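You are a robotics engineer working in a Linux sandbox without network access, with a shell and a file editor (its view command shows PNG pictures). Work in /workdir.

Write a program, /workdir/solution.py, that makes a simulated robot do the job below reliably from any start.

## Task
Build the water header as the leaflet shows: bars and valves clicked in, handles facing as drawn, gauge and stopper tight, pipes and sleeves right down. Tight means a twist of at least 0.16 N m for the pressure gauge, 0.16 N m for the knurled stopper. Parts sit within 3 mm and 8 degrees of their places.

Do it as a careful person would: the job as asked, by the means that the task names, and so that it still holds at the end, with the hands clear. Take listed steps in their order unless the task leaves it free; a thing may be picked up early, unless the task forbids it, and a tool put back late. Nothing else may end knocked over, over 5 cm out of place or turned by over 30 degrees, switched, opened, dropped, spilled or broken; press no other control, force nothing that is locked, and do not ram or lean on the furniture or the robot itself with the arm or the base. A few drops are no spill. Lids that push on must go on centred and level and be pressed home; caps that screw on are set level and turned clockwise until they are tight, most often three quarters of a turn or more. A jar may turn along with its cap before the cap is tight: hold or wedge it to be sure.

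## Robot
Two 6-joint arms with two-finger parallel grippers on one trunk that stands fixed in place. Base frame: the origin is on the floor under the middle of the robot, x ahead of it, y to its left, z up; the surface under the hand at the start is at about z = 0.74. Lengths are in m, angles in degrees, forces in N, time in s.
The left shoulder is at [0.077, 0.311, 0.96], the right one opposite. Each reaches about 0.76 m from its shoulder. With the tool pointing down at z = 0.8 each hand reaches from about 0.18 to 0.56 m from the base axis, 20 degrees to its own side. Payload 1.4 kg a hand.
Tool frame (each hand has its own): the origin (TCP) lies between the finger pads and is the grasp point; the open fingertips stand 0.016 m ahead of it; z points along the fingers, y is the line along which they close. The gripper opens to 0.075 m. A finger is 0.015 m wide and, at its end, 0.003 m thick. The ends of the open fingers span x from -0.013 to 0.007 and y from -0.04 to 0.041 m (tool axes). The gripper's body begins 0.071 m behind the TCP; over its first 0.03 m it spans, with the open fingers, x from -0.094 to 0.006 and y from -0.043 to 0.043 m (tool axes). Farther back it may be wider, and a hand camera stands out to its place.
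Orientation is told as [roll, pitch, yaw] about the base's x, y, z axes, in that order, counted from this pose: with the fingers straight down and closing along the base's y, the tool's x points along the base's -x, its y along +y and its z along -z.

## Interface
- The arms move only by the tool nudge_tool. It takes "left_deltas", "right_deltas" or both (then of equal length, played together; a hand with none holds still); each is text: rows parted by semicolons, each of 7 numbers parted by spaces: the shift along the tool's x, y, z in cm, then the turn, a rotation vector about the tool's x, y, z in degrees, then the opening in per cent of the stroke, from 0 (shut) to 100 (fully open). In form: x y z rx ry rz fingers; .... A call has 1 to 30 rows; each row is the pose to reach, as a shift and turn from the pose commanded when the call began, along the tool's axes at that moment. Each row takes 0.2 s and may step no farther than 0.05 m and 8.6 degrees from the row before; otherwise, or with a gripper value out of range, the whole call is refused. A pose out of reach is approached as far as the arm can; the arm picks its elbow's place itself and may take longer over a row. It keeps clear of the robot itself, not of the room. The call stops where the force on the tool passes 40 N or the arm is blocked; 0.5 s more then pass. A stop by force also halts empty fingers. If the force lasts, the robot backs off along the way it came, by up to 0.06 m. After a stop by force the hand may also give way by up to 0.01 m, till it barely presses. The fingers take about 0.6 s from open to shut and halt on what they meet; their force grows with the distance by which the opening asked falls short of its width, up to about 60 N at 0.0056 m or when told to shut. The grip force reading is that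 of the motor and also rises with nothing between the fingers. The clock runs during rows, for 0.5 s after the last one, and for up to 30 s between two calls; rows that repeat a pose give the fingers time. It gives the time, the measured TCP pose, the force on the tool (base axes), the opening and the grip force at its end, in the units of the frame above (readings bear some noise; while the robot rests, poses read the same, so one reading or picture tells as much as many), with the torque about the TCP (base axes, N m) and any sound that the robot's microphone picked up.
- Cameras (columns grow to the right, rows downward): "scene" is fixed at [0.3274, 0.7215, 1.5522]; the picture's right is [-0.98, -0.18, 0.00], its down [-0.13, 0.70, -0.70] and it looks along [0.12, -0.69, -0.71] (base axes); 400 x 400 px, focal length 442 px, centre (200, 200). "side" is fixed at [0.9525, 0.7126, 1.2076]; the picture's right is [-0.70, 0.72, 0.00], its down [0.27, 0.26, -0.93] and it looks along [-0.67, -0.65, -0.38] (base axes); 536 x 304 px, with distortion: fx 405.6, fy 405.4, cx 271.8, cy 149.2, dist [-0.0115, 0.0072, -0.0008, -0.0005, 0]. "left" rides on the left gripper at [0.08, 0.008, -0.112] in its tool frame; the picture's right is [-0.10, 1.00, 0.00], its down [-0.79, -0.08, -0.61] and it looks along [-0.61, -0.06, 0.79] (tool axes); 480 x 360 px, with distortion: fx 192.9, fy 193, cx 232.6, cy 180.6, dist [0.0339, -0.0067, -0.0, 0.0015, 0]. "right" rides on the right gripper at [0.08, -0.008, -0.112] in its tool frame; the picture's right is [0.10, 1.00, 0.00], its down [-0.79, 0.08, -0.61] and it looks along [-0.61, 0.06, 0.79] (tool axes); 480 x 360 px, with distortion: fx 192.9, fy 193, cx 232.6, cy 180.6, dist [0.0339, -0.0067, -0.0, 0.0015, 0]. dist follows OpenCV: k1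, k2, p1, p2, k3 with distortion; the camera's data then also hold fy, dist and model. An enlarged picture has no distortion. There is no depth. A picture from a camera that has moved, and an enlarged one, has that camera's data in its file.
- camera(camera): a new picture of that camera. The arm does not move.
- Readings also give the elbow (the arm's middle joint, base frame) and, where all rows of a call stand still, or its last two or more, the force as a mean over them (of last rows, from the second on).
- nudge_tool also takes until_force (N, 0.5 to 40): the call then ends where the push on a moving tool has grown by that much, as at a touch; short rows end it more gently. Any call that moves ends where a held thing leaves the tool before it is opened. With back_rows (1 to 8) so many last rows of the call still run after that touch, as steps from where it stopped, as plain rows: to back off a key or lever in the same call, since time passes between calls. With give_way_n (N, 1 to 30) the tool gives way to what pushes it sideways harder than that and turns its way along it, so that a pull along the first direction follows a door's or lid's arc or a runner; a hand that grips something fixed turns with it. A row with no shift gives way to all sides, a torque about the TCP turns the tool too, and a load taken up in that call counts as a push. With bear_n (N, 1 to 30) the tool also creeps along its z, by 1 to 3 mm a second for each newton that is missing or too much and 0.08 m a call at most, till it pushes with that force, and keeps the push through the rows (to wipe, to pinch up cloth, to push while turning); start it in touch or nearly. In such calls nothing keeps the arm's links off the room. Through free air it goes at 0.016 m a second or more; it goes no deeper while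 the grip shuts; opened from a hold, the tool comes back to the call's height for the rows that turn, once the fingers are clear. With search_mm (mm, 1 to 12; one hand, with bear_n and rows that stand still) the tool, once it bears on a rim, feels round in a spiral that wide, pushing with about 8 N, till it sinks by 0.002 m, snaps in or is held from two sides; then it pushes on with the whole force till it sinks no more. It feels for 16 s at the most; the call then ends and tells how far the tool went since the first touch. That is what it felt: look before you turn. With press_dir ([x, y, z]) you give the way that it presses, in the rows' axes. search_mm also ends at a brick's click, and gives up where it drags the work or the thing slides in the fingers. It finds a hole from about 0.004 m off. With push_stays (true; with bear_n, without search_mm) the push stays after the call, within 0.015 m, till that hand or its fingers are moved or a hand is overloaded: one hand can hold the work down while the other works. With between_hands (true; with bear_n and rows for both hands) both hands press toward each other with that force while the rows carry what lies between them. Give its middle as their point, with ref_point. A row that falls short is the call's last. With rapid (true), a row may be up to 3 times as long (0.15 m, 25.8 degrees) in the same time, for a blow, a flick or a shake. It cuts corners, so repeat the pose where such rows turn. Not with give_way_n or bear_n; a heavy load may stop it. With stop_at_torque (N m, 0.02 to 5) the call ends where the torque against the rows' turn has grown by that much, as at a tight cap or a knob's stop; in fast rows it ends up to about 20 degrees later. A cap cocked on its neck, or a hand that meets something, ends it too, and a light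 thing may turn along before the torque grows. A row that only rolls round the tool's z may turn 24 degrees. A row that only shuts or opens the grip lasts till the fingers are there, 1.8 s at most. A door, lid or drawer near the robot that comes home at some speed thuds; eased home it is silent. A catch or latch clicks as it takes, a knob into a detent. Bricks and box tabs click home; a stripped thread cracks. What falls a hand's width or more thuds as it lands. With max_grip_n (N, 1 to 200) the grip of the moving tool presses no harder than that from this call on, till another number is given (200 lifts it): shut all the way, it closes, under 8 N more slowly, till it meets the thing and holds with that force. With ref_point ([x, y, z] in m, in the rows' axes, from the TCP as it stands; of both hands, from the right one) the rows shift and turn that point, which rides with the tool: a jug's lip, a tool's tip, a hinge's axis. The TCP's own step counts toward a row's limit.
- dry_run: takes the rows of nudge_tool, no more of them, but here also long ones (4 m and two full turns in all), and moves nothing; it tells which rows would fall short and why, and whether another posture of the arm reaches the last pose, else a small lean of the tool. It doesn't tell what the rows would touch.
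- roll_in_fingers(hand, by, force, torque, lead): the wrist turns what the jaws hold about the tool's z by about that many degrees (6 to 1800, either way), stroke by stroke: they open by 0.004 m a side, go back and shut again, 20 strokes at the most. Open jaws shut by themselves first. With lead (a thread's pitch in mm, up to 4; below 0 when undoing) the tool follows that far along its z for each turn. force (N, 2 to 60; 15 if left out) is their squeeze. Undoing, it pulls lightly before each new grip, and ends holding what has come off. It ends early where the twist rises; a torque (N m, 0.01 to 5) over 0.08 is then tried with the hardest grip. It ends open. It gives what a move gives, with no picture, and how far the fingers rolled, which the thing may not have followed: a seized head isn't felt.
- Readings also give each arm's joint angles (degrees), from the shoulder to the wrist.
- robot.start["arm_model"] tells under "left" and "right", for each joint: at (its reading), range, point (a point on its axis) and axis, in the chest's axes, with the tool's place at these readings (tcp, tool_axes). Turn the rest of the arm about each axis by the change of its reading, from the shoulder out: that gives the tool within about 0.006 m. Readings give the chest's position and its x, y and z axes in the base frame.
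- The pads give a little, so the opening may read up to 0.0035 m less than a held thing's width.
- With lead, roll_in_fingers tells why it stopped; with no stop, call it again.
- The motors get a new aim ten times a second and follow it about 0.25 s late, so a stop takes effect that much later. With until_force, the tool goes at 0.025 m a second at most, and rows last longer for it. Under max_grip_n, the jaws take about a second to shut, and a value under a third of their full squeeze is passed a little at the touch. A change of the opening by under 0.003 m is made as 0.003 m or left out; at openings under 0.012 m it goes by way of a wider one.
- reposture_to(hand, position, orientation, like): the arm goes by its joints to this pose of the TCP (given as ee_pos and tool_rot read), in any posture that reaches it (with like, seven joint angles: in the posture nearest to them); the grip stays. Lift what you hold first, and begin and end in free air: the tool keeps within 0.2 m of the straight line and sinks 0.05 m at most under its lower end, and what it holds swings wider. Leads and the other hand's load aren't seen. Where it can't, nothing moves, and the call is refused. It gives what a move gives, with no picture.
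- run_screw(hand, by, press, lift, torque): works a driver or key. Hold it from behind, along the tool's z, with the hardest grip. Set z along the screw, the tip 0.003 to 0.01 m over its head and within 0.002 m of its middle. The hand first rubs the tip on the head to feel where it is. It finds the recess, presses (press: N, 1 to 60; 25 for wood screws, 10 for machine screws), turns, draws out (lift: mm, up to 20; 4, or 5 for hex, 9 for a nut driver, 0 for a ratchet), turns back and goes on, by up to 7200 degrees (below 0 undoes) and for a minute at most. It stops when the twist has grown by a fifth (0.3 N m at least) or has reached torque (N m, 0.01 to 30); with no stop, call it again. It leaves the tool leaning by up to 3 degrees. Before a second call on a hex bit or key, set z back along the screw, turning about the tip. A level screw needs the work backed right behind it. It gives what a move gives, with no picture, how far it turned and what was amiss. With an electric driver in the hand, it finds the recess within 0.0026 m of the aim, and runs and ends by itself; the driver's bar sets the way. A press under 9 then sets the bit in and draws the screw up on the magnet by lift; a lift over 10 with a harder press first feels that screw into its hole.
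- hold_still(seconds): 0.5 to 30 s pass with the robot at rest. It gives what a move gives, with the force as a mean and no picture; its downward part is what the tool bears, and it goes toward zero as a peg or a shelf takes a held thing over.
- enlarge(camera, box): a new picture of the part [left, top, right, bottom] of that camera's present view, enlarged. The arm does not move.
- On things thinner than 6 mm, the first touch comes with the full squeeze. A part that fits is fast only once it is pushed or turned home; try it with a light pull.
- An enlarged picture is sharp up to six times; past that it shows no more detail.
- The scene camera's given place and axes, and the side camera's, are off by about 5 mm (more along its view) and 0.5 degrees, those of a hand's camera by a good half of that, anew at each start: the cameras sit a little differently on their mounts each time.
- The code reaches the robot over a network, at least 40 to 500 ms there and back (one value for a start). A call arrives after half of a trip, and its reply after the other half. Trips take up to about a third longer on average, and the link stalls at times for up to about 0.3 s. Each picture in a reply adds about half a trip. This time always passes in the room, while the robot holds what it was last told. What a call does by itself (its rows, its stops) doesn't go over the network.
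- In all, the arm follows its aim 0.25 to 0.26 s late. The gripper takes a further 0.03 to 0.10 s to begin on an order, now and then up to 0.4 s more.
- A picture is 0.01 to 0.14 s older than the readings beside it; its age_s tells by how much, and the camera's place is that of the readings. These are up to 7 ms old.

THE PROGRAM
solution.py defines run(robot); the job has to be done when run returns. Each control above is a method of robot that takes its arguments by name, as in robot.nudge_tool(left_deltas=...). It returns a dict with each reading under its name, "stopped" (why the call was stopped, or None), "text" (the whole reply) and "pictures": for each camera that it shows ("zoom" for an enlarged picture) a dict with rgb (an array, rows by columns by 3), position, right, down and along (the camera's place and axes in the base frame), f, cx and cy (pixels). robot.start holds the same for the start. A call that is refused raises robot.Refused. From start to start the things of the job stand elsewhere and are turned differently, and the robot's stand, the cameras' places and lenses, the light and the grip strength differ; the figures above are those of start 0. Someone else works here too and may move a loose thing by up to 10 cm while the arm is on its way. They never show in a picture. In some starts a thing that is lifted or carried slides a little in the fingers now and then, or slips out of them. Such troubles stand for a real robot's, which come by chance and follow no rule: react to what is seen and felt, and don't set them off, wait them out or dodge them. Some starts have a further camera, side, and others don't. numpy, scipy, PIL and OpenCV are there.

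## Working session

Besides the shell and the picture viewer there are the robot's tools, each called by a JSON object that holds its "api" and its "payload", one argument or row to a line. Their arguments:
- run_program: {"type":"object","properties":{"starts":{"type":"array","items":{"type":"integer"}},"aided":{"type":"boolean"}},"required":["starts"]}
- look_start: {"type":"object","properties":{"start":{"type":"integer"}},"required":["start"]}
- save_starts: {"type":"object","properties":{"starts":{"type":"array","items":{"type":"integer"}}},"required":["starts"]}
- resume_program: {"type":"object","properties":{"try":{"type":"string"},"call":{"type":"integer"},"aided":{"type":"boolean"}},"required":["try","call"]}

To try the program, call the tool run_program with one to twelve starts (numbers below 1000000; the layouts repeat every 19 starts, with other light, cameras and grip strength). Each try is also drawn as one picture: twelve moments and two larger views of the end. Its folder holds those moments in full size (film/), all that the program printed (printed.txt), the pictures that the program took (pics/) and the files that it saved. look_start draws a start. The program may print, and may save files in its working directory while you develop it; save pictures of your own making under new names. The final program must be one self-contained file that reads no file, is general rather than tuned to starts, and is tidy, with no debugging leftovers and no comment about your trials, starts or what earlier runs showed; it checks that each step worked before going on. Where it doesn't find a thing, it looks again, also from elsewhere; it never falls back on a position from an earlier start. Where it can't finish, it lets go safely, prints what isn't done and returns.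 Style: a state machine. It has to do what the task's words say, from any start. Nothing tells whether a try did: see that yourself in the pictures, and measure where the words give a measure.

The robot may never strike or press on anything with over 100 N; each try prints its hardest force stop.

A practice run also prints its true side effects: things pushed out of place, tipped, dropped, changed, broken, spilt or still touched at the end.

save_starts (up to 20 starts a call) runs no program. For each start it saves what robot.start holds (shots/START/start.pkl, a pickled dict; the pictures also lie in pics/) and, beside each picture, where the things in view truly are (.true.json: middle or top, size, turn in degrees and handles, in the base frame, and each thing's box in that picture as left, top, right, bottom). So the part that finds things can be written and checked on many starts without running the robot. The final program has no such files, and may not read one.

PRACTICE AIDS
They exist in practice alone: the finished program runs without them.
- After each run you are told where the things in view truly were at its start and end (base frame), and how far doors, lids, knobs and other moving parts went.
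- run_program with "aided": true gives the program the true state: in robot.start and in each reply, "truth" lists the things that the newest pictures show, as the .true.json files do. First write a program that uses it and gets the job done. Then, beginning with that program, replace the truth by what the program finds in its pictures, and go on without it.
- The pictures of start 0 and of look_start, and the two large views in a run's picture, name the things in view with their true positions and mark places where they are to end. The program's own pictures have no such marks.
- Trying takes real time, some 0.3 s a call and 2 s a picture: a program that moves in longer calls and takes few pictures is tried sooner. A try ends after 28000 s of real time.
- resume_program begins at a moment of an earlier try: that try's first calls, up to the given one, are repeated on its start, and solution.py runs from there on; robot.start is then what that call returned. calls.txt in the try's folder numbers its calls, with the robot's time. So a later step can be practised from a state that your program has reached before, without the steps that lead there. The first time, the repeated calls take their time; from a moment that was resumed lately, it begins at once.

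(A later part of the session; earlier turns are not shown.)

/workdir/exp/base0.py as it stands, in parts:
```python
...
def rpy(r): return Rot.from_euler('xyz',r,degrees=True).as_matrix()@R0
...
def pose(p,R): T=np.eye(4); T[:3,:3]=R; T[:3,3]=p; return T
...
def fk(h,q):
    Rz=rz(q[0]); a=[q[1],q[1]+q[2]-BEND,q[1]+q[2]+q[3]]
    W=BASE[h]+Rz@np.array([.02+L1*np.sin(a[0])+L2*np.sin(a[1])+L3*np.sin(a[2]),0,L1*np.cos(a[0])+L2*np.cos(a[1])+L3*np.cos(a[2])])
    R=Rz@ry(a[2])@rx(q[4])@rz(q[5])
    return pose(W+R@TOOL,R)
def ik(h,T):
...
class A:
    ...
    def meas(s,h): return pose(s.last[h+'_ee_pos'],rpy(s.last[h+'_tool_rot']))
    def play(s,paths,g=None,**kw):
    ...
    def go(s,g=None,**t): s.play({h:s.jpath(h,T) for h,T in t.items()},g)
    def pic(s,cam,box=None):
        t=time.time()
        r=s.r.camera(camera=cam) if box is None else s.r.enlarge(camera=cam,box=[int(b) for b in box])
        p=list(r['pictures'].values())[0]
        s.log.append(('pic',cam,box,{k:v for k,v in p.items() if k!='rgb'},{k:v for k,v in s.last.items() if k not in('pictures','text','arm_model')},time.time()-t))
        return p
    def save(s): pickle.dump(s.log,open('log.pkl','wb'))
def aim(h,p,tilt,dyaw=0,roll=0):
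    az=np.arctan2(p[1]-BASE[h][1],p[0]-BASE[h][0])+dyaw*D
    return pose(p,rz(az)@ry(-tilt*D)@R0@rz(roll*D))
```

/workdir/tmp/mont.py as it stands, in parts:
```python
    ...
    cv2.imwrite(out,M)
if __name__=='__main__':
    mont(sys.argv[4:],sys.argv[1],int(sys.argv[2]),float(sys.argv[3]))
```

View /workdir/tmp/m.png

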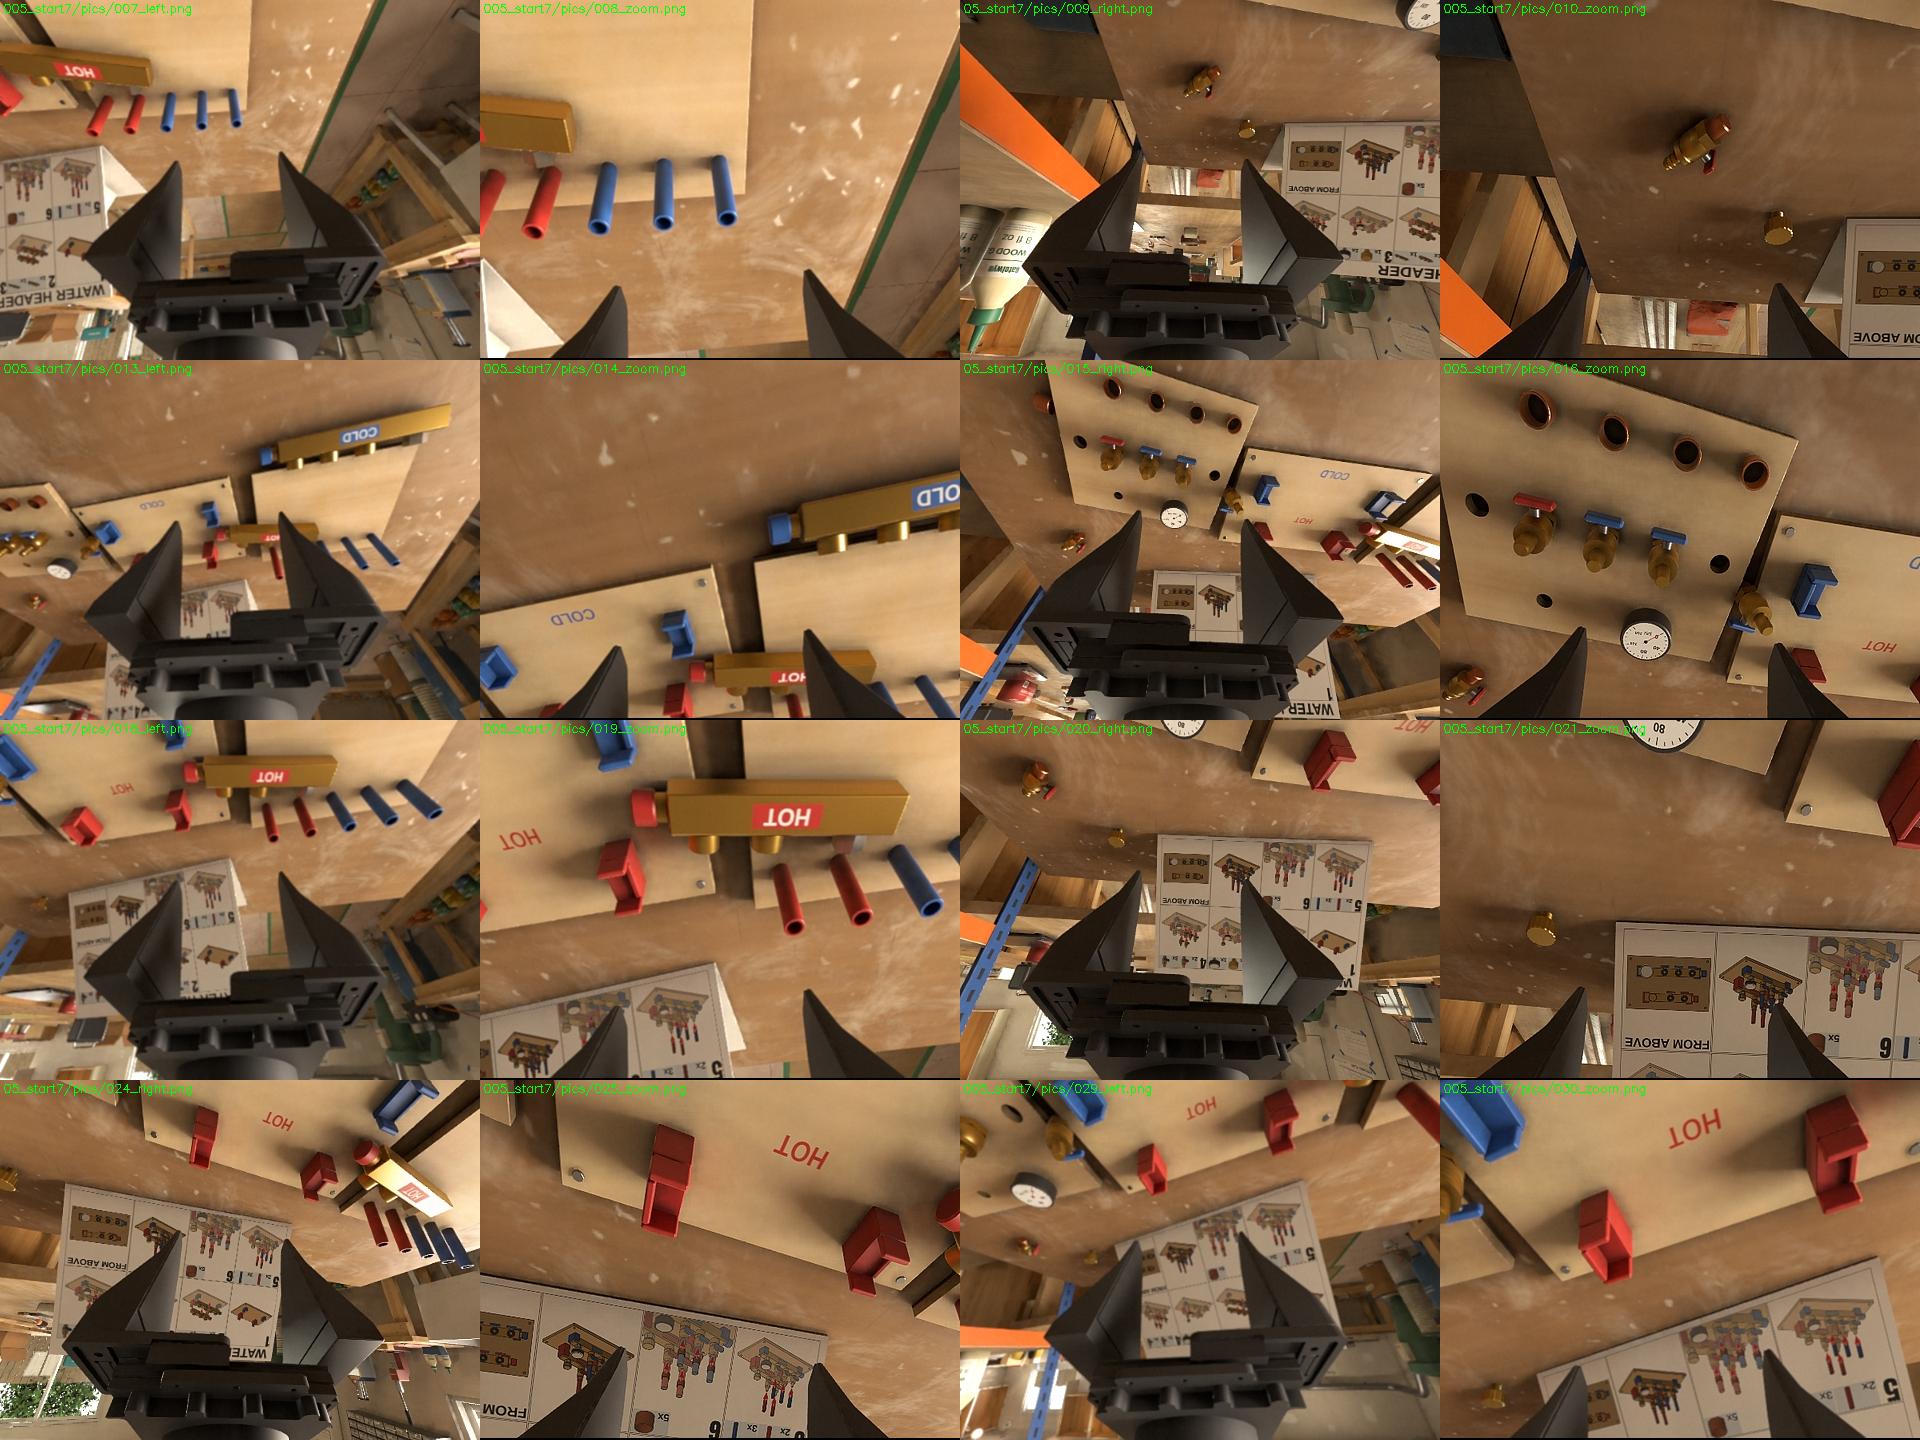

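{"api": "run_program", "payload": {
  "starts": [10,11,12,13,14,15,16,17,18],
  "aided": true
}}

```text
start 10: the program ran to its end; ended at 23 s after 27 calls; force stops 0; side effects: none; picture: runs/006_start10/film.png
truly, at the start (base frame, m): blue pipe stub middle [0.477, 0.364, 0.796], turned -76.0 degrees; copper sleeve middle [0.469, -0.517, 0.748], turned 121.0 degrees; blue pipe stub middle [0.489, 0.315, 0.796], turned -76.0 degrees; copper sleeve middle [0.425, -0.42, 0.764], turned -90.0 degrees; blue pipe stub middle [0.5, 0.266, 0.796], turned -76.0 degrees; copper sleeve middle [0.425, -0.37, 0.764], turned -90.0 degrees; red pipe stub middle [0.512, 0.218, 0.796], turned -76.0 degrees; copper sleeve middle [0.425, -0.32, 0.764], turned -90.0 degrees; red pipe stub middle [0.524, 0.169, 0.796], turned -76.0 degrees; copper sleeve middle [0.425, -0.27, 0.764], turned -90.0 degrees; cold water bar middle [0.288, 0.153, 0.764], turned 4.0 degrees; blue handled valve middle [0.494, -0.27, 0.778], turned -90.0 degrees; blue handled valve middle [0.494, -0.32, 0.778], turned -90.0 degrees; blue handled valve middle [0.494, -0.37, 0.778], turned -90.0 degrees; hot water bar middle [0.427, 0.25, 0.777], turned -76.0 degrees; red handled valve middle [0.494, -0.42, 0.778], turned -90.0 degrees
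truly, at the end (base frame, m): blue pipe stub middle [0.477, 0.364, 0.796], turned -76.0 degrees; copper sleeve middle [0.469, -0.517, 0.748], turned 121.0 degrees; blue pipe stub middle [0.489, 0.315, 0.796], turned -76.0 degrees; copper sleeve middle [0.425, -0.42, 0.764], turned -90.0 degrees; blue pipe stub middle [0.5, 0.266, 0.796], turned -76.0 degrees; copper sleeve middle [0.425, -0.37, 0.764], turned -90.0 degrees; red pipe stub middle [0.512, 0.218, 0.796], turned -76.0 degrees; copper sleeve middle [0.425, -0.32, 0.764], turned -90.0 degrees; red pipe stub middle [0.524, 0.169, 0.796], turned -76.0 degrees; copper sleeve middle [0.425, -0.27, 0.764], turned -90.0 degrees; cold water bar middle [0.288, 0.153, 0.764], turned 4.0 degrees; blue handled valve middle [0.494, -0.27, 0.778], turned -90.0 degrees; blue handled valve middle [0.494, -0.32, 0.778], turned -90.0 degrees; blue handled valve middle [0.494, -0.37, 0.778], turned -90.0 degrees; hot water bar middle [0.427, 0.25, 0.777], turned -76.0 degrees; red handled valve middle [0.494, -0.42, 0.778], turned -90.0 degrees
/workdir/runs/006_start10 Mon Dec 28 16:25:19 2026
24.06473684310913 Mon Dec 28 16:25:43 2026

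start 11: the program ran to its end; ended at 32 s after 27 calls; force stops 0; side effects: none; picture: runs/006_start11/film.png
truly, at the start (base frame, m): blue pipe stub middle [0.496, 0.514, 0.796], turned -83.0 degrees; copper sleeve middle [0.335, -0.356, 0.749], turned 165.0 degrees; blue pipe stub middle [0.501, 0.465, 0.796], turned -83.0 degrees; copper sleeve middle [0.348, -0.266, 0.764], turned -108.0 degrees; blue pipe stub middle [0.507, 0.415, 0.796], turned -83.0 degrees; copper sleeve middle [0.363, -0.218, 0.764], turned -108.0 degrees; red pipe stub middle [0.513, 0.365, 0.796], turned -83.0 degrees; copper sleeve middle [0.378, -0.171, 0.764], turned -108.0 degrees; red pipe stub middle [0.519, 0.315, 0.796], turned -83.0 degrees; copper sleeve middle [0.457, -0.101, 0.748], turned 101.0 degrees; cold water bar middle [0.277, 0.43, 0.754], turned 116.0 degrees; blue handled valve middle [0.459, -0.144, 0.778], turned -108.0 degrees; blue handled valve middle [0.444, -0.192, 0.778], turned -108.0 degrees; blue handled valve middle [0.429, -0.239, 0.778], turned -108.0 degrees; hot water bar middle [0.423, 0.468, 0.77], turned 107.0 degrees; red handled valve middle [0.413, -0.287, 0.778], turned -108.0 degrees
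truly, at the end (base frame, m): blue pipe stub middle [0.496, 0.514, 0.796], turned -83.0 degrees; copper sleeve middle [0.335, -0.356, 0.749], turned 165.0 degrees; blue pipe stub middle [0.501, 0.465, 0.796], turned -83.0 degrees; copper sleeve middle [0.348, -0.266, 0.764], turned -108.0 degrees; blue pipe stub middle [0.507, 0.415, 0.796], turned -83.0 degrees; copper sleeve middle [0.363, -0.218, 0.764], turned -108.0 degrees; red pipe stub middle [0.513, 0.365, 0.796], turned -83.0 degrees; copper sleeve middle [0.378, -0.171, 0.764], turned -108.0 degrees; red pipe stub middle [0.519, 0.315, 0.796], turned -83.0 degrees; copper sleeve middle [0.457, -0.101, 0.748], turned 101.0 degrees; cold water bar middle [0.277, 0.43, 0.754], turned 116.0 degrees; blue handled valve middle [0.459, -0.144, 0.778], turned -108.0 degrees; blue handled valve middle [0.444, -0.192, 0.778], turned -108.0 degrees; blue handled valve middle [0.429, -0.239, 0.778], turned -108.0 degrees; hot water bar middle [0.423, 0.468, 0.77], turned 107.0 degrees; red handled valve middle [0.413, -0.287, 0.778], turned -108.0 degrees
/workdir/runs/006_start11 Mon Dec 28 16:24:31 2026
36.98896408081055 Mon Dec 28 16:25:08 2026

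start 12: the program ran to its end; ended at 22 s after 27 calls; force stops 0; side effects: none; picture: runs/006_start12/film.png
truly, at the start (base frame, m): blue pipe stub middle [0.589, 0.41, 0.796], turned -106.0 degrees; copper sleeve middle [0.425, -0.37, 0.764], turned -90.0 degrees; blue pipe stub middle [0.575, 0.362, 0.796], turned -106.0 degrees; copper sleeve middle [0.425, -0.32, 0.764], turned -90.0 degrees; blue pipe stub middle [0.562, 0.314, 0.796], turned -106.0 degrees; copper sleeve middle [0.425, -0.27, 0.764], turned -90.0 degrees; red pipe stub middle [0.548, 0.266, 0.796], turned -106.0 degrees; copper sleeve middle [0.425, -0.22, 0.764], turned -90.0 degrees; red pipe stub middle [0.534, 0.218, 0.796], turned -106.0 degrees; copper sleeve middle [0.425, -0.17, 0.764], turned -90.0 degrees; cold water bar middle [0.368, 0.249, 0.77], turned -109.0 degrees; blue handled valve middle [0.498, -0.12, 0.774], turned -169.0 degrees; blue handled valve middle [0.494, -0.22, 0.778], turned -90.0 degrees; blue handled valve middle [0.494, -0.27, 0.778], turned -90.0 degrees; hot water bar middle [0.49, 0.336, 0.777], turned -106.0 degrees; red handled valve middle [0.494, -0.32, 0.778], turned -90.0 degrees
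truly, at the end (base frame, m): blue pipe stub middle [0.589, 0.41, 0.796], turned -106.0 degrees; copper sleeve middle [0.425, -0.37, 0.764], turned -90.0 degrees; blue pipe stub middle [0.575, 0.362, 0.796], turned -106.0 degrees; copper sleeve middle [0.425, -0.32, 0.764], turned -90.0 degrees; blue pipe stub middle [0.562, 0.314, 0.796], turned -106.0 degrees; copper sleeve middle [0.425, -0.27, 0.764], turned -90.0 degrees; red pipe stub middle [0.548, 0.266, 0.796], turned -106.0 degrees; copper sleeve middle [0.425, -0.22, 0.764], turned -90.0 degrees; red pipe stub middle [0.534, 0.218, 0.796], turned -106.0 degrees; copper sleeve middle [0.425, -0.17, 0.764], turned -90.0 degrees; cold water bar middle [0.368, 0.249, 0.77], turned -109.0 degrees; blue handled valve middle [0.498, -0.12, 0.774], turned -169.0 degrees; blue handled valve middle [0.494, -0.22, 0.778], turned -90.0 degrees; blue handled valve middle [0.494, -0.27, 0.778], turned -90.0 degrees; hot water bar middle [0.49, 0.336, 0.777], turned -106.0 degrees; red handled valve middle [0.494, -0.32, 0.778], turned -90.0 degrees
/workdir/runs/006_start12 Mon Dec 28 16:24:59 2026
26.65732169151306 Mon Dec 28 16:25:25 2026

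start 13: the program ran to its end; ended at 18 s after 27 calls; force stops 0; side effects: none; picture: runs/006_start13/film.png
truly, at the start (base frame, m): blue pipe stub middle [0.521, 0.483, 0.796], turned -81.0 degrees; copper sleeve middle [0.401, -0.347, 0.764], turned -91.0 degrees; blue pipe stub middle [0.529, 0.433, 0.796], turned -81.0 degrees; copper sleeve middle [0.402, -0.297, 0.764], turned -91.0 degrees; blue pipe stub middle [0.537, 0.384, 0.796], turned -81.0 degrees; copper sleeve middle [0.403, -0.247, 0.764], turned -91.0 degrees; red pipe stub middle [0.545, 0.334, 0.796], turned -81.0 degrees; copper sleeve middle [0.403, -0.197, 0.764], turned -91.0 degrees; red pipe stub middle [0.553, 0.285, 0.796], turned -81.0 degrees; copper sleeve middle [0.419, -0.118, 0.763], turned -140.0 degrees; cold water bar middle [0.321, 0.38, 0.764], turned 65.0 degrees; blue handled valve middle [0.473, -0.149, 0.778], turned -91.0 degrees; blue handled valve middle [0.472, -0.199, 0.778], turned -91.0 degrees; blue handled valve middle [0.472, -0.249, 0.778], turned -91.0 degrees; hot water bar middle [0.438, 0.441, 0.77], turned -95.0 degrees; red handled valve middle [0.471, -0.299, 0.778], turned -91.0 degrees
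truly, at the end (base frame, m): blue pipe stub middle [0.521, 0.483, 0.796], turned -81.0 degrees; copper sleeve middle [0.401, -0.347, 0.764], turned -91.0 degrees; blue pipe stub middle [0.529, 0.433, 0.796], turned -81.0 degrees; copper sleeve middle [0.402, -0.297, 0.764], turned -91.0 degrees; blue pipe stub middle [0.537, 0.384, 0.796], turned -81.0 degrees; copper sleeve middle [0.403, -0.247, 0.764], turned -91.0 degrees; red pipe stub middle [0.545, 0.334, 0.796], turned -81.0 degrees; copper sleeve middle [0.403, -0.197, 0.764], turned -91.0 degrees; red pipe stub middle [0.553, 0.285, 0.796], turned -81.0 degrees; copper sleeve middle [0.419, -0.118, 0.763], turned -140.0 degrees; cold water bar middle [0.321, 0.38, 0.764], turned 65.0 degrees; blue handled valve middle [0.473, -0.149, 0.778], turned -91.0 degrees; blue handled valve middle [0.472, -0.199, 0.778], turned -91.0 degrees; blue handled valve middle [0.472, -0.249, 0.778], turned -91.0 degrees; hot water bar middle [0.438, 0.441, 0.77], turned -95.0 degrees; red handled valve middle [0.471, -0.299, 0.778], turned -91.0 degrees
/workdir/runs/006_start13 Mon Dec 28 16:25:00 2026
25.14224362373352 Mon Dec 28 16:25:25 2026

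start 14: the program crashed; ended at 0 s after 0 calls; force stops 0; side effects: none; picture: runs/006_start14/film.png
truly, at the start (base frame, m): blue pipe stub middle [0.526, 0.352, 0.796], turned -84.0 degrees; copper sleeve middle [0.342, -0.488, 0.748], turned 176.0 degrees; blue pipe stub middle [0.532, 0.302, 0.796], turned -84.0 degrees; copper sleeve middle [0.33, -0.401, 0.764], turned -89.0 degrees; blue pipe stub middle [0.538, 0.253, 0.796], turned -84.0 degrees; copper sleeve middle [0.329, -0.351, 0.764], turned -89.0 degrees; red pipe stub middle [0.543, 0.203, 0.796], turned -84.0 degrees; copper sleeve middle [0.328, -0.301, 0.764], turned -89.0 degrees; red pipe stub middle [0.549, 0.153, 0.796], turned -84.0 degrees; copper sleeve middle [0.347, -0.205, 0.749], turned 179.0 degrees; cold water bar middle [0.339, 0.316, 0.768], turned -178.0 degrees; blue handled valve middle [0.397, -0.251, 0.778], turned -89.0 degrees; blue handled valve middle [0.397, -0.301, 0.778], turned -89.0 degrees; blue handled valve middle [0.398, -0.351, 0.778], turned -89.0 degrees; hot water bar middle [0.457, 0.168, 0.77], turned -85.0 degrees; red handled valve middle [0.399, -0.401, 0.778], turned -89.0 degrees
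truly, at the end (base frame, m): blue pipe stub middle [0.526, 0.352, 0.796], turned -84.0 degrees; copper sleeve middle [0.342, -0.488, 0.748], turned 176.0 degrees; blue pipe stub middle [0.532, 0.302, 0.796], turned -84.0 degrees; copper sleeve middle [0.33, -0.401, 0.764], turned -89.0 degrees; blue pipe stub middle [0.538, 0.253, 0.796], turned -84.0 degrees; copper sleeve middle [0.329, -0.351, 0.764], turned -89.0 degrees; red pipe stub middle [0.543, 0.203, 0.796], turned -84.0 degrees; copper sleeve middle [0.328, -0.301, 0.764], turned -89.0 degrees; red pipe stub middle [0.549, 0.153, 0.796], turned -84.0 degrees; copper sleeve middle [0.347, -0.205, 0.749], turned 179.0 degrees; cold water bar middle [0.339, 0.316, 0.768], turned -178.0 degrees; blue handled valve middle [0.397, -0.251, 0.778], turned -89.0 degrees; blue handled valve middle [0.397, -0.301, 0.778], turned -89.0 degrees; blue handled valve middle [0.398, -0.351, 0.778], turned -89.0 degrees; hot water bar middle [0.457, 0.168, 0.77], turned -85.0 degrees; red handled valve middle [0.399, -0.401, 0.778], turned -89.0 degrees
/workdir/runs/006_start14 Mon Dec 28 16:24:58 2026
Traceback (most recent call last):
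  File "solution.py", line 68, in run
    a.go(left=aim('left',[x,y,z],tilt,dy),right=aim('right',[x+.04,-y,z-.01],tilt*1.5+5,-dy))
    ~~~~^^^^^^^^^^^^^^^^^^^^^^^^^^^^^^^^^^^^^^^^^^^^^^^^^^^^^^^^^^^^^^^^^^^^^^^^^^^^^^^^^^^^^
  File "solution.py", line 53, in go
    def go(s,g=None,**t): s.play({h:s.jpath(h,T) for h,T in t.items()},g)
                                    ~~~~~~~^^^^^
  File "solution.py", line 50, in jpath
    P=[fk(h,q0+(q1-q0)*k/n) for k in range(n+1)]
                ~~^~~
TypeError: unsupported operand type(s) for -: 'float' and 'NoneType'

start 15: the program ran to its end; ended at 22 s after 27 calls; force stops 0; side effects: none; picture: runs/006_start15/film.png
truly, at the start (base frame, m): blue pipe stub middle [0.554, 0.457, 0.796], turned -87.0 degrees; copper sleeve middle [0.288, -0.35, 0.764], turned -89.0 degrees; blue pipe stub middle [0.556, 0.407, 0.796], turned -87.0 degrees; copper sleeve middle [0.287, -0.3, 0.764], turned -89.0 degrees; blue pipe stub middle [0.559, 0.357, 0.796], turned -87.0 degrees; copper sleeve middle [0.286, -0.25, 0.764], turned -89.0 degrees; red pipe stub middle [0.562, 0.307, 0.796], turned -87.0 degrees; copper sleeve middle [0.285, -0.2, 0.764], turned -89.0 degrees; red pipe stub middle [0.564, 0.257, 0.796], turned -87.0 degrees; copper sleeve middle [0.284, -0.15, 0.764], turned -89.0 degrees; cold water bar middle [0.352, 0.342, 0.763], turned -62.0 degrees; blue handled valve middle [0.55, -0.124, 0.774], turned -168.0 degrees; blue handled valve middle [0.354, -0.199, 0.778], turned -89.0 degrees; blue handled valve middle [0.355, -0.249, 0.778], turned -89.0 degrees; hot water bar middle [0.519, 0.24, 0.77], turned 90.0 degrees; red handled valve middle [0.356, -0.299, 0.778], turned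 -89.0 degrees
truly, at the end (base frame, m): blue pipe stub middle [0.554, 0.457, 0.796], turned -87.0 degrees; copper sleeve middle [0.288, -0.35, 0.764], turned -89.0 degrees; blue pipe stub middle [0.556, 0.407, 0.796], turned -87.0 degrees; copper sleeve middle [0.287, -0.3, 0.764], turned -89.0 degrees; blue pipe stub middle [0.559, 0.357, 0.796], turned -87.0 degrees; copper sleeve middle [0.286, -0.25, 0.764], turned -89.0 degrees; red pipe stub middle [0.562, 0.307, 0.796], turned -87.0 degrees; copper sleeve middle [0.285, -0.2, 0.764], turned -89.0 degrees; red pipe stub middle [0.564, 0.257, 0.796], turned -87.0 degrees; copper sleeve middle [0.284, -0.15, 0.764], turned -89.0 degrees; cold water bar middle [0.352, 0.342, 0.763], turned -62.0 degrees; blue handled valve middle [0.55, -0.124, 0.774], turned -168.0 degrees; blue handled valve middle [0.354, -0.199, 0.778], turned -89.0 degrees; blue handled valve middle [0.355, -0.249, 0.778], turned -89.0 degrees; hot water bar middle [0.519, 0.24, 0.77], turned 90.0 degrees; red handled valve middle [0.356, -0.299, 0.778], turned -89.0 degrees
/workdir/runs/006_start15 Mon Dec 28 16:24:32 2026
30.49523949623108 Mon Dec 28 16:25:02 2026

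start 16: the program ran to its end; ended at 24 s after 27 calls; force stops 0; side effects: none; picture: runs/006_start16/film.png
truly, at the start (base frame, m): blue pipe stub middle [0.458, 0.509, 0.796], turned -67.0 degrees; copper sleeve middle [0.453, -0.357, 0.75], turned -13.0 degrees; blue pipe stub middle [0.477, 0.462, 0.796], turned -67.0 degrees; copper sleeve middle [0.425, -0.27, 0.764], turned -90.0 degrees; blue pipe stub middle [0.497, 0.416, 0.796], turned -67.0 degrees; copper sleeve middle [0.425, -0.22, 0.764], turned -90.0 degrees; red pipe stub middle [0.516, 0.37, 0.796], turned -67.0 degrees; copper sleeve middle [0.425, -0.17, 0.764], turned -90.0 degrees; red pipe stub middle [0.535, 0.324, 0.796], turned -67.0 degrees; copper sleeve middle [0.448, -0.096, 0.764], turned 161.0 degrees; cold water bar middle [0.286, 0.356, 0.761], turned -80.0 degrees; blue handled valve middle [0.494, -0.12, 0.778], turned -90.0 degrees; blue handled valve middle [0.494, -0.17, 0.778], turned -90.0 degrees; blue handled valve middle [0.494, -0.22, 0.778], turned -90.0 degrees; hot water bar middle [0.41, 0.483, 0.77], turned 126.0 degrees; red handled valve middle [0.494, -0.27, 0.778], turned -90.0 degrees
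truly, at the end (base frame, m): blue pipe stub middle [0.458, 0.509, 0.796], turned -67.0 degrees; copper sleeve middle [0.453, -0.357, 0.75], turned -13.0 degrees; blue pipe stub middle [0.477, 0.462, 0.796], turned -67.0 degrees; copper sleeve middle [0.425, -0.27, 0.764], turned -90.0 degrees; blue pipe stub middle [0.497, 0.416, 0.796], turned -67.0 degrees; copper sleeve middle [0.425, -0.22, 0.764], turned -90.0 degrees; red pipe stub middle [0.516, 0.37, 0.796], turned -67.0 degrees; copper sleeve middle [0.425, -0.17, 0.764], turned -90.0 degrees; red pipe stub middle [0.535, 0.324, 0.796], turned -67.0 degrees; copper sleeve middle [0.448, -0.096, 0.764], turned 161.0 degrees; cold water bar middle [0.286, 0.356, 0.761], turned -80.0 degrees; blue handled valve middle [0.494, -0.12, 0.778], turned -90.0 degrees; blue handled valve middle [0.494, -0.17, 0.778], turned -90.0 degrees; blue handled valve middle [0.494, -0.22, 0.778], turned -90.0 degrees; hot water bar middle [0.41, 0.483, 0.77], turned 126.0 degrees; red handled valve middle [0.494, -0.27, 0.778], turned -90.0 degrees
/workdir/runs/006_start16 Mon Dec 28 16:24:32 2026
31.367765188217163 Mon Dec 28 16:25:03 2026

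start 17: the program ran to its end; ended at 20 s after 27 calls; force stops 0; side effects: none; picture: runs/006_start17/film.png
truly, at the start (base frame, m): blue pipe stub middle [0.524, 0.539, 0.796], turned -82.0 degrees; copper sleeve middle [0.389, -0.329, 0.764], turned -91.0 degrees; blue pipe stub middle [0.53, 0.49, 0.796], turned -82.0 degrees; copper sleeve middle [0.391, -0.279, 0.764], turned -91.0 degrees; blue pipe stub middle [0.537, 0.44, 0.796], turned -82.0 degrees; copper sleeve middle [0.392, -0.229, 0.764], turned -91.0 degrees; red pipe stub middle [0.543, 0.391, 0.796], turned -82.0 degrees; copper sleeve middle [0.393, -0.179, 0.764], turned -91.0 degrees; red pipe stub middle [0.55, 0.341, 0.796], turned -82.0 degrees; copper sleeve middle [0.394, -0.129, 0.764], turned -91.0 degrees; cold water bar middle [0.389, 0.289, 0.77], turned 75.0 degrees; blue handled valve middle [0.463, -0.131, 0.778], turned -91.0 degrees; blue handled valve middle [0.462, -0.181, 0.778], turned -91.0 degrees; blue handled valve middle [0.461, -0.231, 0.778], turned -91.0 degrees; hot water bar middle [0.462, 0.431, 0.777], turned -82.0 degrees; red handled valve middle [0.459, -0.281, 0.778], turned -91.0 degrees
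truly, at the end (base frame, m): blue pipe stub middle [0.524, 0.539, 0.796], turned -82.0 degrees; copper sleeve middle [0.389, -0.329, 0.764], turned -91.0 degrees; blue pipe stub middle [0.53, 0.49, 0.796], turned -82.0 degrees; copper sleeve middle [0.391, -0.279, 0.764], turned -91.0 degrees; blue pipe stub middle [0.537, 0.44, 0.796], turned -82.0 degrees; copper sleeve middle [0.392, -0.229, 0.764], turned -91.0 degrees; red pipe stub middle [0.543, 0.391, 0.796], turned -82.0 degrees; copper sleeve middle [0.393, -0.179, 0.764], turned -91.0 degrees; red pipe stub middle [0.55, 0.341, 0.796], turned -82.0 degrees; copper sleeve middle [0.394, -0.129, 0.764], turned -91.0 degrees; cold water bar middle [0.389, 0.289, 0.77], turned 75.0 degrees; blue handled valve middle [0.463, -0.131, 0.778], turned -91.0 degrees; blue handled valve middle [0.462, -0.181, 0.778], turned -91.0 degrees; blue handled valve middle [0.461, -0.231, 0.778], turned -91.0 degrees; hot water bar middle [0.462, 0.431, 0.777], turned -82.0 degrees; red handled valve middle [0.459, -0.281, 0.778], turned -91.0 degrees
/workdir/runs/006_start17 Mon Dec 28 16:24:58 2026
25.77357316017151 Mon Dec 28 16:25:24 2026

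start 18: the program ran to its end; ended at 21 s after 27 calls; force stops 0; side effects: none; picture: runs/006_start18/film.png
truly, at the start (base frame, m): blue pipe stub middle [0.557, 0.457, 0.796], turned -87.0 degrees; copper sleeve middle [0.445, -0.399, 0.748], turned -102.0 degrees; blue pipe stub middle [0.56, 0.407, 0.796], turned -87.0 degrees; copper sleeve middle [0.431, -0.311, 0.764], turned -90.0 degrees; blue pipe stub middle [0.563, 0.357, 0.796], turned -87.0 degrees; copper sleeve middle [0.431, -0.261, 0.764], turned -90.0 degrees; red pipe stub middle [0.565, 0.308, 0.796], turned -87.0 degrees; copper sleeve middle [0.431, -0.211, 0.764], turned -90.0 degrees; red pipe stub middle [0.568, 0.258, 0.796], turned -87.0 degrees; copper sleeve middle [0.43, -0.161, 0.764], turned -90.0 degrees; cold water bar middle [0.398, 0.268, 0.77], turned -73.0 degrees; blue handled valve middle [0.499, -0.16, 0.778], turned -90.0 degrees; blue handled valve middle [0.5, -0.21, 0.778], turned -90.0 degrees; blue handled valve middle [0.5, -0.26, 0.778], turned -90.0 degrees; hot water bar middle [0.49, 0.4, 0.77], turned -84.0 degrees; red handled valve middle [0.5, -0.31, 0.778], turned -90.0 degrees
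truly, at the end (base frame, m): blue pipe stub middle [0.557, 0.457, 0.796], turned -87.0 degrees; copper sleeve middle [0.445, -0.399, 0.748], turned -102.0 degrees; blue pipe stub middle [0.56, 0.407, 0.796], turned -87.0 degrees; copper sleeve middle [0.431, -0.311, 0.764], turned -90.0 degrees; blue pipe stub middle [0.563, 0.357, 0.796], turned -87.0 degrees; copper sleeve middle [0.431, -0.261, 0.764], turned -90.0 degrees; red pipe stub middle [0.565, 0.308, 0.796], turned -87.0 degrees; copper sleeve middle [0.431, -0.211, 0.764], turned -90.0 degrees; red pipe stub middle [0.568, 0.258, 0.796], turned -87.0 degrees; copper sleeve middle [0.43, -0.161, 0.764], turned -90.0 degrees; cold water bar middle [0.398, 0.268, 0.77], turned -73.0 degrees; blue handled valve middle [0.499, -0.16, 0.778], turned -90.0 degrees; blue handled valve middle [0.5, -0.21, 0.778], turned -90.0 degrees; blue handled valve middle [0.5, -0.26, 0.778], turned -90.0 degrees; hot water bar middle [0.49, 0.4, 0.77], turned -84.0 degrees; red handled valve middle [0.5, -0.31, 0.778], turned -90.0 degrees
/workdir/runs/006_start18 Mon Dec 28 16:24:32 2026
29.538451194763184 Mon Dec 28 16:25:02 2026
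```

```bash
cd /workdir
python3 - <<'E'
exec(open('/workdir/exp/base0.py').read())
import glob
np.set_printoptions(precision=2,suppress=True,linewidth=170)
def jac(h,q):
    T=fk(h,q); J=np.zeros((6,6))
    for i in range(6):
        d=np.zeros(6); d[i]=1e-5; T2=fk(h,q+d)
        J[:3,i]=(T2[:3,3]-T[:3,3])/1e-5; J[3:,i]=Rot.from_matrix(T2[:3,:3]@T[:3,:3].T).as_rotvec()/1e-5
    return J
E=[];TAU=[]
for f in sorted(glob.glob('runs/00[56]_start*/log.pkl')):
    for e in pickle.load(open(f,'rb')):
        if e[0]!='move': continue
        for h in('left','right'):
            r=e[2]; qm=ik(h,pose(r[h+'_ee_pos'],rpy(r[h+'_tool_rot']))); qc=ik(h,e[1][h])
            tau=jac(h,qm).T@np.r_[r[h+'_ft_force'],r[h+'_torque']]
            E.append((qc-qm)/D); TAU.append(tau)
            if 'start7/' in f and h=='right': print((qc-qm)/D,tau,round(e[3],1),r['time_s'])
E=np.array(E);TAU=np.array(TAU)
for j in range(6):
    k=np.polyfit(E[:,j]*D,TAU[:,j],1); print(j,'kp',k,'res deg',np.std(TAU[:,j]-np.polyval(k,E[:,j]*D))/abs(k[0])/D,'err pct',np.percentile(E[:,j],[2,25,50,75,98]))
E
python3 -c "
import os
os.environ['MUJOCO_GL']='osmesa'
import mujoco; print(mujoco.__version__)
m=mujoco.MjModel.from_xml_string('<mujoco><worldbody><geom size=\".1\"/></worldbody></mujoco>'); r=mujoco.Renderer(m,360,480); d=mujoco.MjData(m); mujoco.mj_forward(m,d); r.update_scene(d); print(r.render().shape)" 2>&1 | tail -1
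```

```text
[ 0.21  0.95 -1.08 -0.51 -0.72  0.76] [-0.21  1.19  2.64  1.78  0.14  0.01] 1.0 1.8
[ 0.32  1.23 -0.71 -1.39 -0.83  0.54] [-0.43  1.61  3.11  2.66  0.23 -0.07] 1.1 4.2
[ 0.07 -1.28  0.57  1.    0.84  0.98] [-0.46 -0.64 -2.22 -1.8   0.15 -0.07] 1.3 7.0
[-0.3   1.78 -1.98 -0.75  0.87 -0.9 ] [ 0.52  1.64  3.18  2.65 -0.28  0.03] 1.0 9.5
[-0.21  1.42 -1.1   0.79  1.04  0.67] [ 0.68  1.95  2.99  2.74 -0.29 -0.19] 1.4 12.5
[-0.21 -0.72  0.74  0.77 -0.93 -0.67] [ 0.35 -0.59 -1.76 -1.12 -0.19  0.11] 1.9 16.0
[-0.15 -0.68  0.61  0.76 -0.7  -0.52] [ 0.28 -0.47 -1.52 -1.   -0.11  0.11] 1.8 19.2
0 kp [-23.34  -0.01] res deg 0.6521463895031384 err pct [-0.7  -0.31 -0.06  0.28  0.77]
1 kp [40.61  0.39] res deg 0.8223140026248508 err pct [-1.6  -0.85  0.67  1.32  2.36]
2 kp [-71.92   0.46] res deg 1.2482602225867239 err pct [-2.87 -1.22 -0.13  0.75  1.8 ]
3 kp [-9.02  0.79] res deg 11.368401205227721 err pct [-1.67 -0.84 -0.16  0.68  1.71]
4 kp [-3.03  0.01] res deg 2.690557764873881 err pct [-1.11 -0.82 -0.3   0.78  1.06]
5 kp [-4.64  0.  ] res deg 1.1214110519987133 err pct [-1.35 -0.84  0.38  0.85  1.31]
AttributeError: 'NoneType' object has no attribute 'glGetError'
```

```bash
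cd /workdir
cat > tmp/ortho.py <<'E'
import cv2,json,sys,numpy as np
def ortho(f,z=.755,res=.0012,xr=(.15,.85),yr=(-.7,.7)):
    c=json.load(open(f[:-4]+'.json')); im=cv2.imread(f)
    X,Y=np.meshgrid(np.arange(xr[1],xr[0],-res),np.arange(yr[1],yr[0],-res),indexing='ij')
    d=np.stack([X,Y,X*0+z],-1)-c['position']; Z=d@c['along']
    o=cv2.remap(im,(c['cx']+c['f']*(d@c['right'])/Z-.5).astype('f4'),(c['cy']+c['f']*(d@c['down'])/Z-.5).astype('f4'),cv2.INTER_CUBIC)
    for x in np.arange(.2,xr[1],.1):
        v=int((xr[1]-x)/res); cv2.line(o,(0,v),(o.shape[1],v),(0,160,0),1); cv2.putText(o,'%.1f'%x,(0,v),0,.4,(0,255,255))
    for y in np.arange(-.6,yr[1],.1):
        u=int((yr[1]-y)/res); cv2.line(o,(u,0),(u,o.shape[0]),(0,160,0),1); cv2.putText(o,'%.1f'%y,(u,10),0,.4,(0,255,255))
    return o
if __name__=='__main__': cv2.imwrite('tmp/m.png',ortho(sys.argv[1]))
E
python3 tmp/ortho.py shots/17/pics/000_scene.png
```

```text
(no output)
```

View /workdir/tmp/m.png

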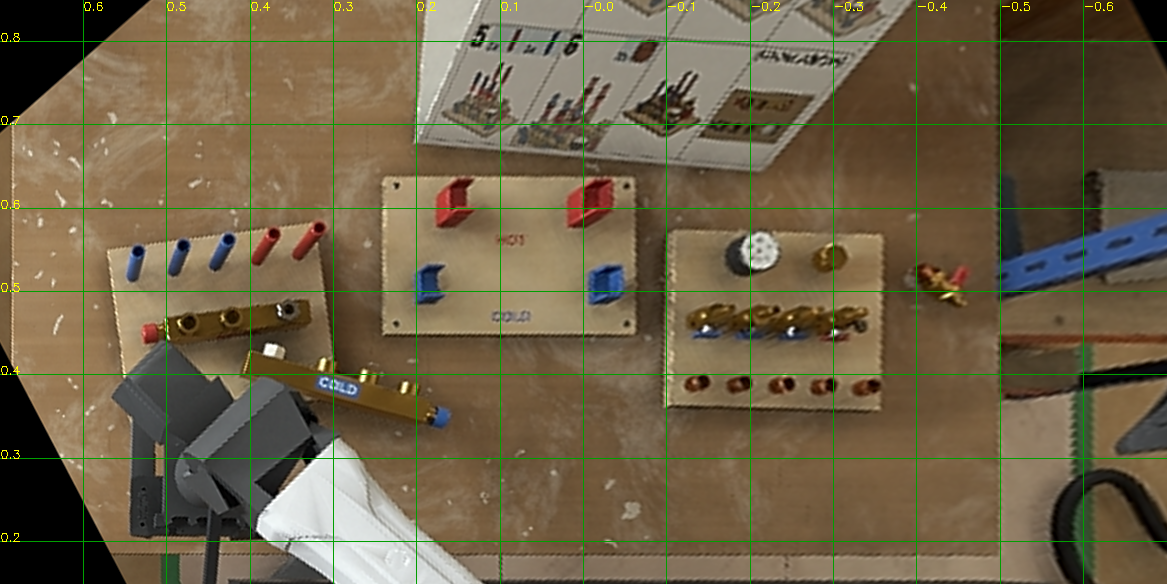

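```bash
cd /workdir; cat exp/base0.py - > solution.py <<'E'
def zoom(a,h,pic,P,size,vmax=165):
    d=np.array(P)-pic['position']; z=d@pic['along']
    H,W=pic['rgb'].shape[:2]
    u=pic['cx']+pic['f']*(d@pic['right'])/z; v=pic['cy']+pic['f']*(d@pic['down'])/z
    if z<0 or not(30<u<W-30 and 15<v<vmax): return
    w=min(max(50,size*pic['f']/z/2),W/2-1); hh=w*H/W
    u=np.clip(u,w,W-w); v=np.clip(v,hh,H-hh)
    a.pic(h,[u-w,v-hh,u+w,v+hh])
def look(h,P,tilt,dy,z=.87):
    for zz in (z,z+.02,z+.04):
        T=aim(h,P,tilt,dy); R=T[:3,:3]
        ray=R@np.array([-np.sin(17*D),0,np.cos(17*D)]); c=R@np.array([.08,0,-.112])
        cz=zz+c[2]; cam=np.array(P)+ray*(cz-P[2])/ray[2]
        T[:3,3]=cam-c
        if ik(h,T) is not None and cam[0]>.2 and cam[1]>-.5: return T
def run(robot):
    a=A(robot); t=time.time()
    np.set_printoptions(precision=2,suppress=True,linewidth=170)
    park={'left':aim('left',[.3,.45,1.0],10),'right':aim('right',[.3,-.4,1.0],10)}
    clips=[[.505,.185,.77],[.505,-.02,.77],[.595,.16,.79],[.595,.0,.79]]
    jobs=[('right',[.46,-.23,.77],[([.462,-.181,.78],.09),([.39,-.23,.765],.07),([.535,-.19,.77],.08),([.535,-.29,.76],.07),([.51,-.41,.755],.1)]),
          ('right',[.55,.05,.77],[(c,.1) for c in clips]),
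          ('left',[.55,.12,.77],[(c,.1) for c in clips]),
          ('left',[.45,.38,.77],[([.47,.37,.78],.1),([.455,.49,.78],.12),([.54,.42,.8],.15),([.41,.37,.77],.1),([.37,.22,.77],.12)])]
    prev='right'
    for h,P,Z in jobs:
        if h!=prev: a.go(**{prev:park[prev]}); prev=h
        for tilt,dy in[(0,0),(25,40),(25,-40),(38,0)]:
            T=look(h,P,tilt,dy,.87 if h=='right' else .89)
            if T is None: print('skip',h,P,tilt,dy); continue
            a.go(**{h:T}); pic=a.pic(h)
            for p,s in Z: zoom(a,h,pic,p,s)
    a.go(left=park['left'])
    a.go(right=aim('right',[.56,-.15,.90],30,-10)); pic=a.pic('right'); zoom(a,'right',pic,[.69,-.15,.80],.13,200)
    side=robot.start['pictures']['side']; P=np.array([.42,-.12,.98]); v=side['position']-P; v/=np.linalg.norm(v); print(side['position'])
    for ax,g in((1,100),(0,100),(0,0)):
        best=None
        for sg in(1,-1):
            for ang in range(-60,61,10):
                z=np.array([0,0,-1.]); z-=v*(z@v); z/=np.linalg.norm(z); z=Rot.from_rotvec(v*ang*D).apply(z)
                R=np.c_[np.cross(sg*v,z),sg*v,z] if ax==1 else np.c_[sg*v,np.cross(z,sg*v),z]
                if ik('right',pose(P,R)) is not None and(best is None or abs(ang)<best[0]): best=(abs(ang),pose(P,R))
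        if best:
            a.go(g,right=best[1]); T=best[1]
            zoom(a,'side',side,(T@[-.02,0,-.11,1])[:3],.55,1e3); zoom(a,'side',side,(T@[-.02,0,-.04,1])[:3],.26,1e3)
    a.go(100,right=aim('right',[.5,-.05,.9],35))
    for g in (100,50,25,0):
        a.play({'right':[a.cmd['right']]},g); print(g,a.last['right_gripper_width']); a.pic('right',[150,110,320,238])
    rng=np.random.default_rng(0); h='right'
    T0=aim(h,[.54,.0,.89],38); band=np.array([.4,1.1,1.1,.8,.8,.8])*D
    hi=band.copy(); lo=-band.copy()
    for k in range(8):
        T=T0.copy(); T[:3,3]+=rng.normal(0,.004,3); qt=ik(h,T)
        for it in range(4):
            qm=ik(h,a.meas(h)); qc=ik(h,a.cmd[h]); e=qt-qm
            mv=abs(e)>.06*D
            q=np.where(mv,qt+np.where(e>0,hi,lo),qc)
            a.play({h:[fk(h,q)]*2})
            q2=ik(h,a.meas(h)); moved=abs(q2-qm)>.08*D
            off=q-q2
            hi=np.where(mv&(e>0),off,hi); lo=np.where(mv&(e<0),off,lo)
            print(k,it,'mm',(a.meas(h)[:3,3]-T[:3,3])*1e3,'need',e/D,'got',(q2-qm)/D,'off',off/D)
    a.save()
    print(time.time()-t,time.ctime())
E
```

```text
(no output)
```

{"api": "run_program", "payload": {
  "starts": [17],
  "aided": true
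}}

```text
start 17: the program crashed; ended at 65 s after 97 calls; force stops 0; side effects: none; picture: runs/007_start17/film.png
truly, at the start (base frame, m): blue pipe stub middle [0.524, 0.539, 0.796], turned -82.0 degrees; copper sleeve middle [0.389, -0.329, 0.764], turned -91.0 degrees; blue pipe stub middle [0.53, 0.49, 0.796], turned -82.0 degrees; copper sleeve middle [0.391, -0.279, 0.764], turned -91.0 degrees; blue pipe stub middle [0.537, 0.44, 0.796], turned -82.0 degrees; copper sleeve middle [0.392, -0.229, 0.764], turned -91.0 degrees; red pipe stub middle [0.543, 0.391, 0.796], turned -82.0 degrees; copper sleeve middle [0.393, -0.179, 0.764], turned -91.0 degrees; red pipe stub middle [0.55, 0.341, 0.796], turned -82.0 degrees; copper sleeve middle [0.394, -0.129, 0.764], turned -91.0 degrees; cold water bar middle [0.389, 0.289, 0.77], turned 75.0 degrees; blue handled valve middle [0.463, -0.131, 0.778], turned -91.0 degrees; blue handled valve middle [0.462, -0.181, 0.778], turned -91.0 degrees; blue handled valve middle [0.461, -0.231, 0.778], turned -91.0 degrees; hot water bar middle [0.462, 0.431, 0.777], turned -82.0 degrees; red handled valve middle [0.459, -0.281, 0.778], turned -91.0 degrees
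truly, at the end (base frame, m): blue pipe stub middle [0.524, 0.539, 0.796], turned -82.0 degrees; copper sleeve middle [0.389, -0.329, 0.764], turned -91.0 degrees; blue pipe stub middle [0.53, 0.49, 0.796], turned -82.0 degrees; copper sleeve middle [0.391, -0.279, 0.764], turned -91.0 degrees; blue pipe stub middle [0.537, 0.44, 0.796], turned -82.0 degrees; copper sleeve middle [0.392, -0.229, 0.764], turned -91.0 degrees; red pipe stub middle [0.543, 0.391, 0.796], turned -82.0 degrees; copper sleeve middle [0.393, -0.179, 0.764], turned -91.0 degrees; red pipe stub middle [0.55, 0.341, 0.796], turned -82.0 degrees; copper sleeve middle [0.394, -0.129, 0.764], turned -91.0 degrees; cold water bar middle [0.389, 0.289, 0.77], turned 75.0 degrees; blue handled valve middle [0.463, -0.131, 0.778], turned -91.0 degrees; blue handled valve middle [0.462, -0.181, 0.778], turned -91.0 degrees; blue handled valve middle [0.461, -0.231, 0.778], turned -91.0 degrees; hot water bar middle [0.462, 0.431, 0.777], turned -82.0 degrees; red handled valve middle [0.459, -0.281, 0.778], turned -91.0 degrees
skip right [0.55, 0.05, 0.77] 0 0
skip right [0.55, 0.05, 0.77] 25 40
skip right [0.55, 0.05, 0.77] 25 -40
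skip left [0.55, 0.12, 0.77] 0 0
[0.28 1.   1.17]
100 0.0748
50 0.0378
25 0.0187
0 0.0
Traceback (most recent call last):
  File "solution.py", line 121, in run
    a.play({h:[fk(h,q)]*2})
    ~~~~~~^^^^^^^^^^^^^^^^^
  File "solution.py", line 43, in play
    s.last=s.r.nudge_tool(**args,**kw)
           ~~~~~~~~~~~~~~^^^^^^^^^^^^^
Refused: row 1 steps farther than a row can; nothing moved
```

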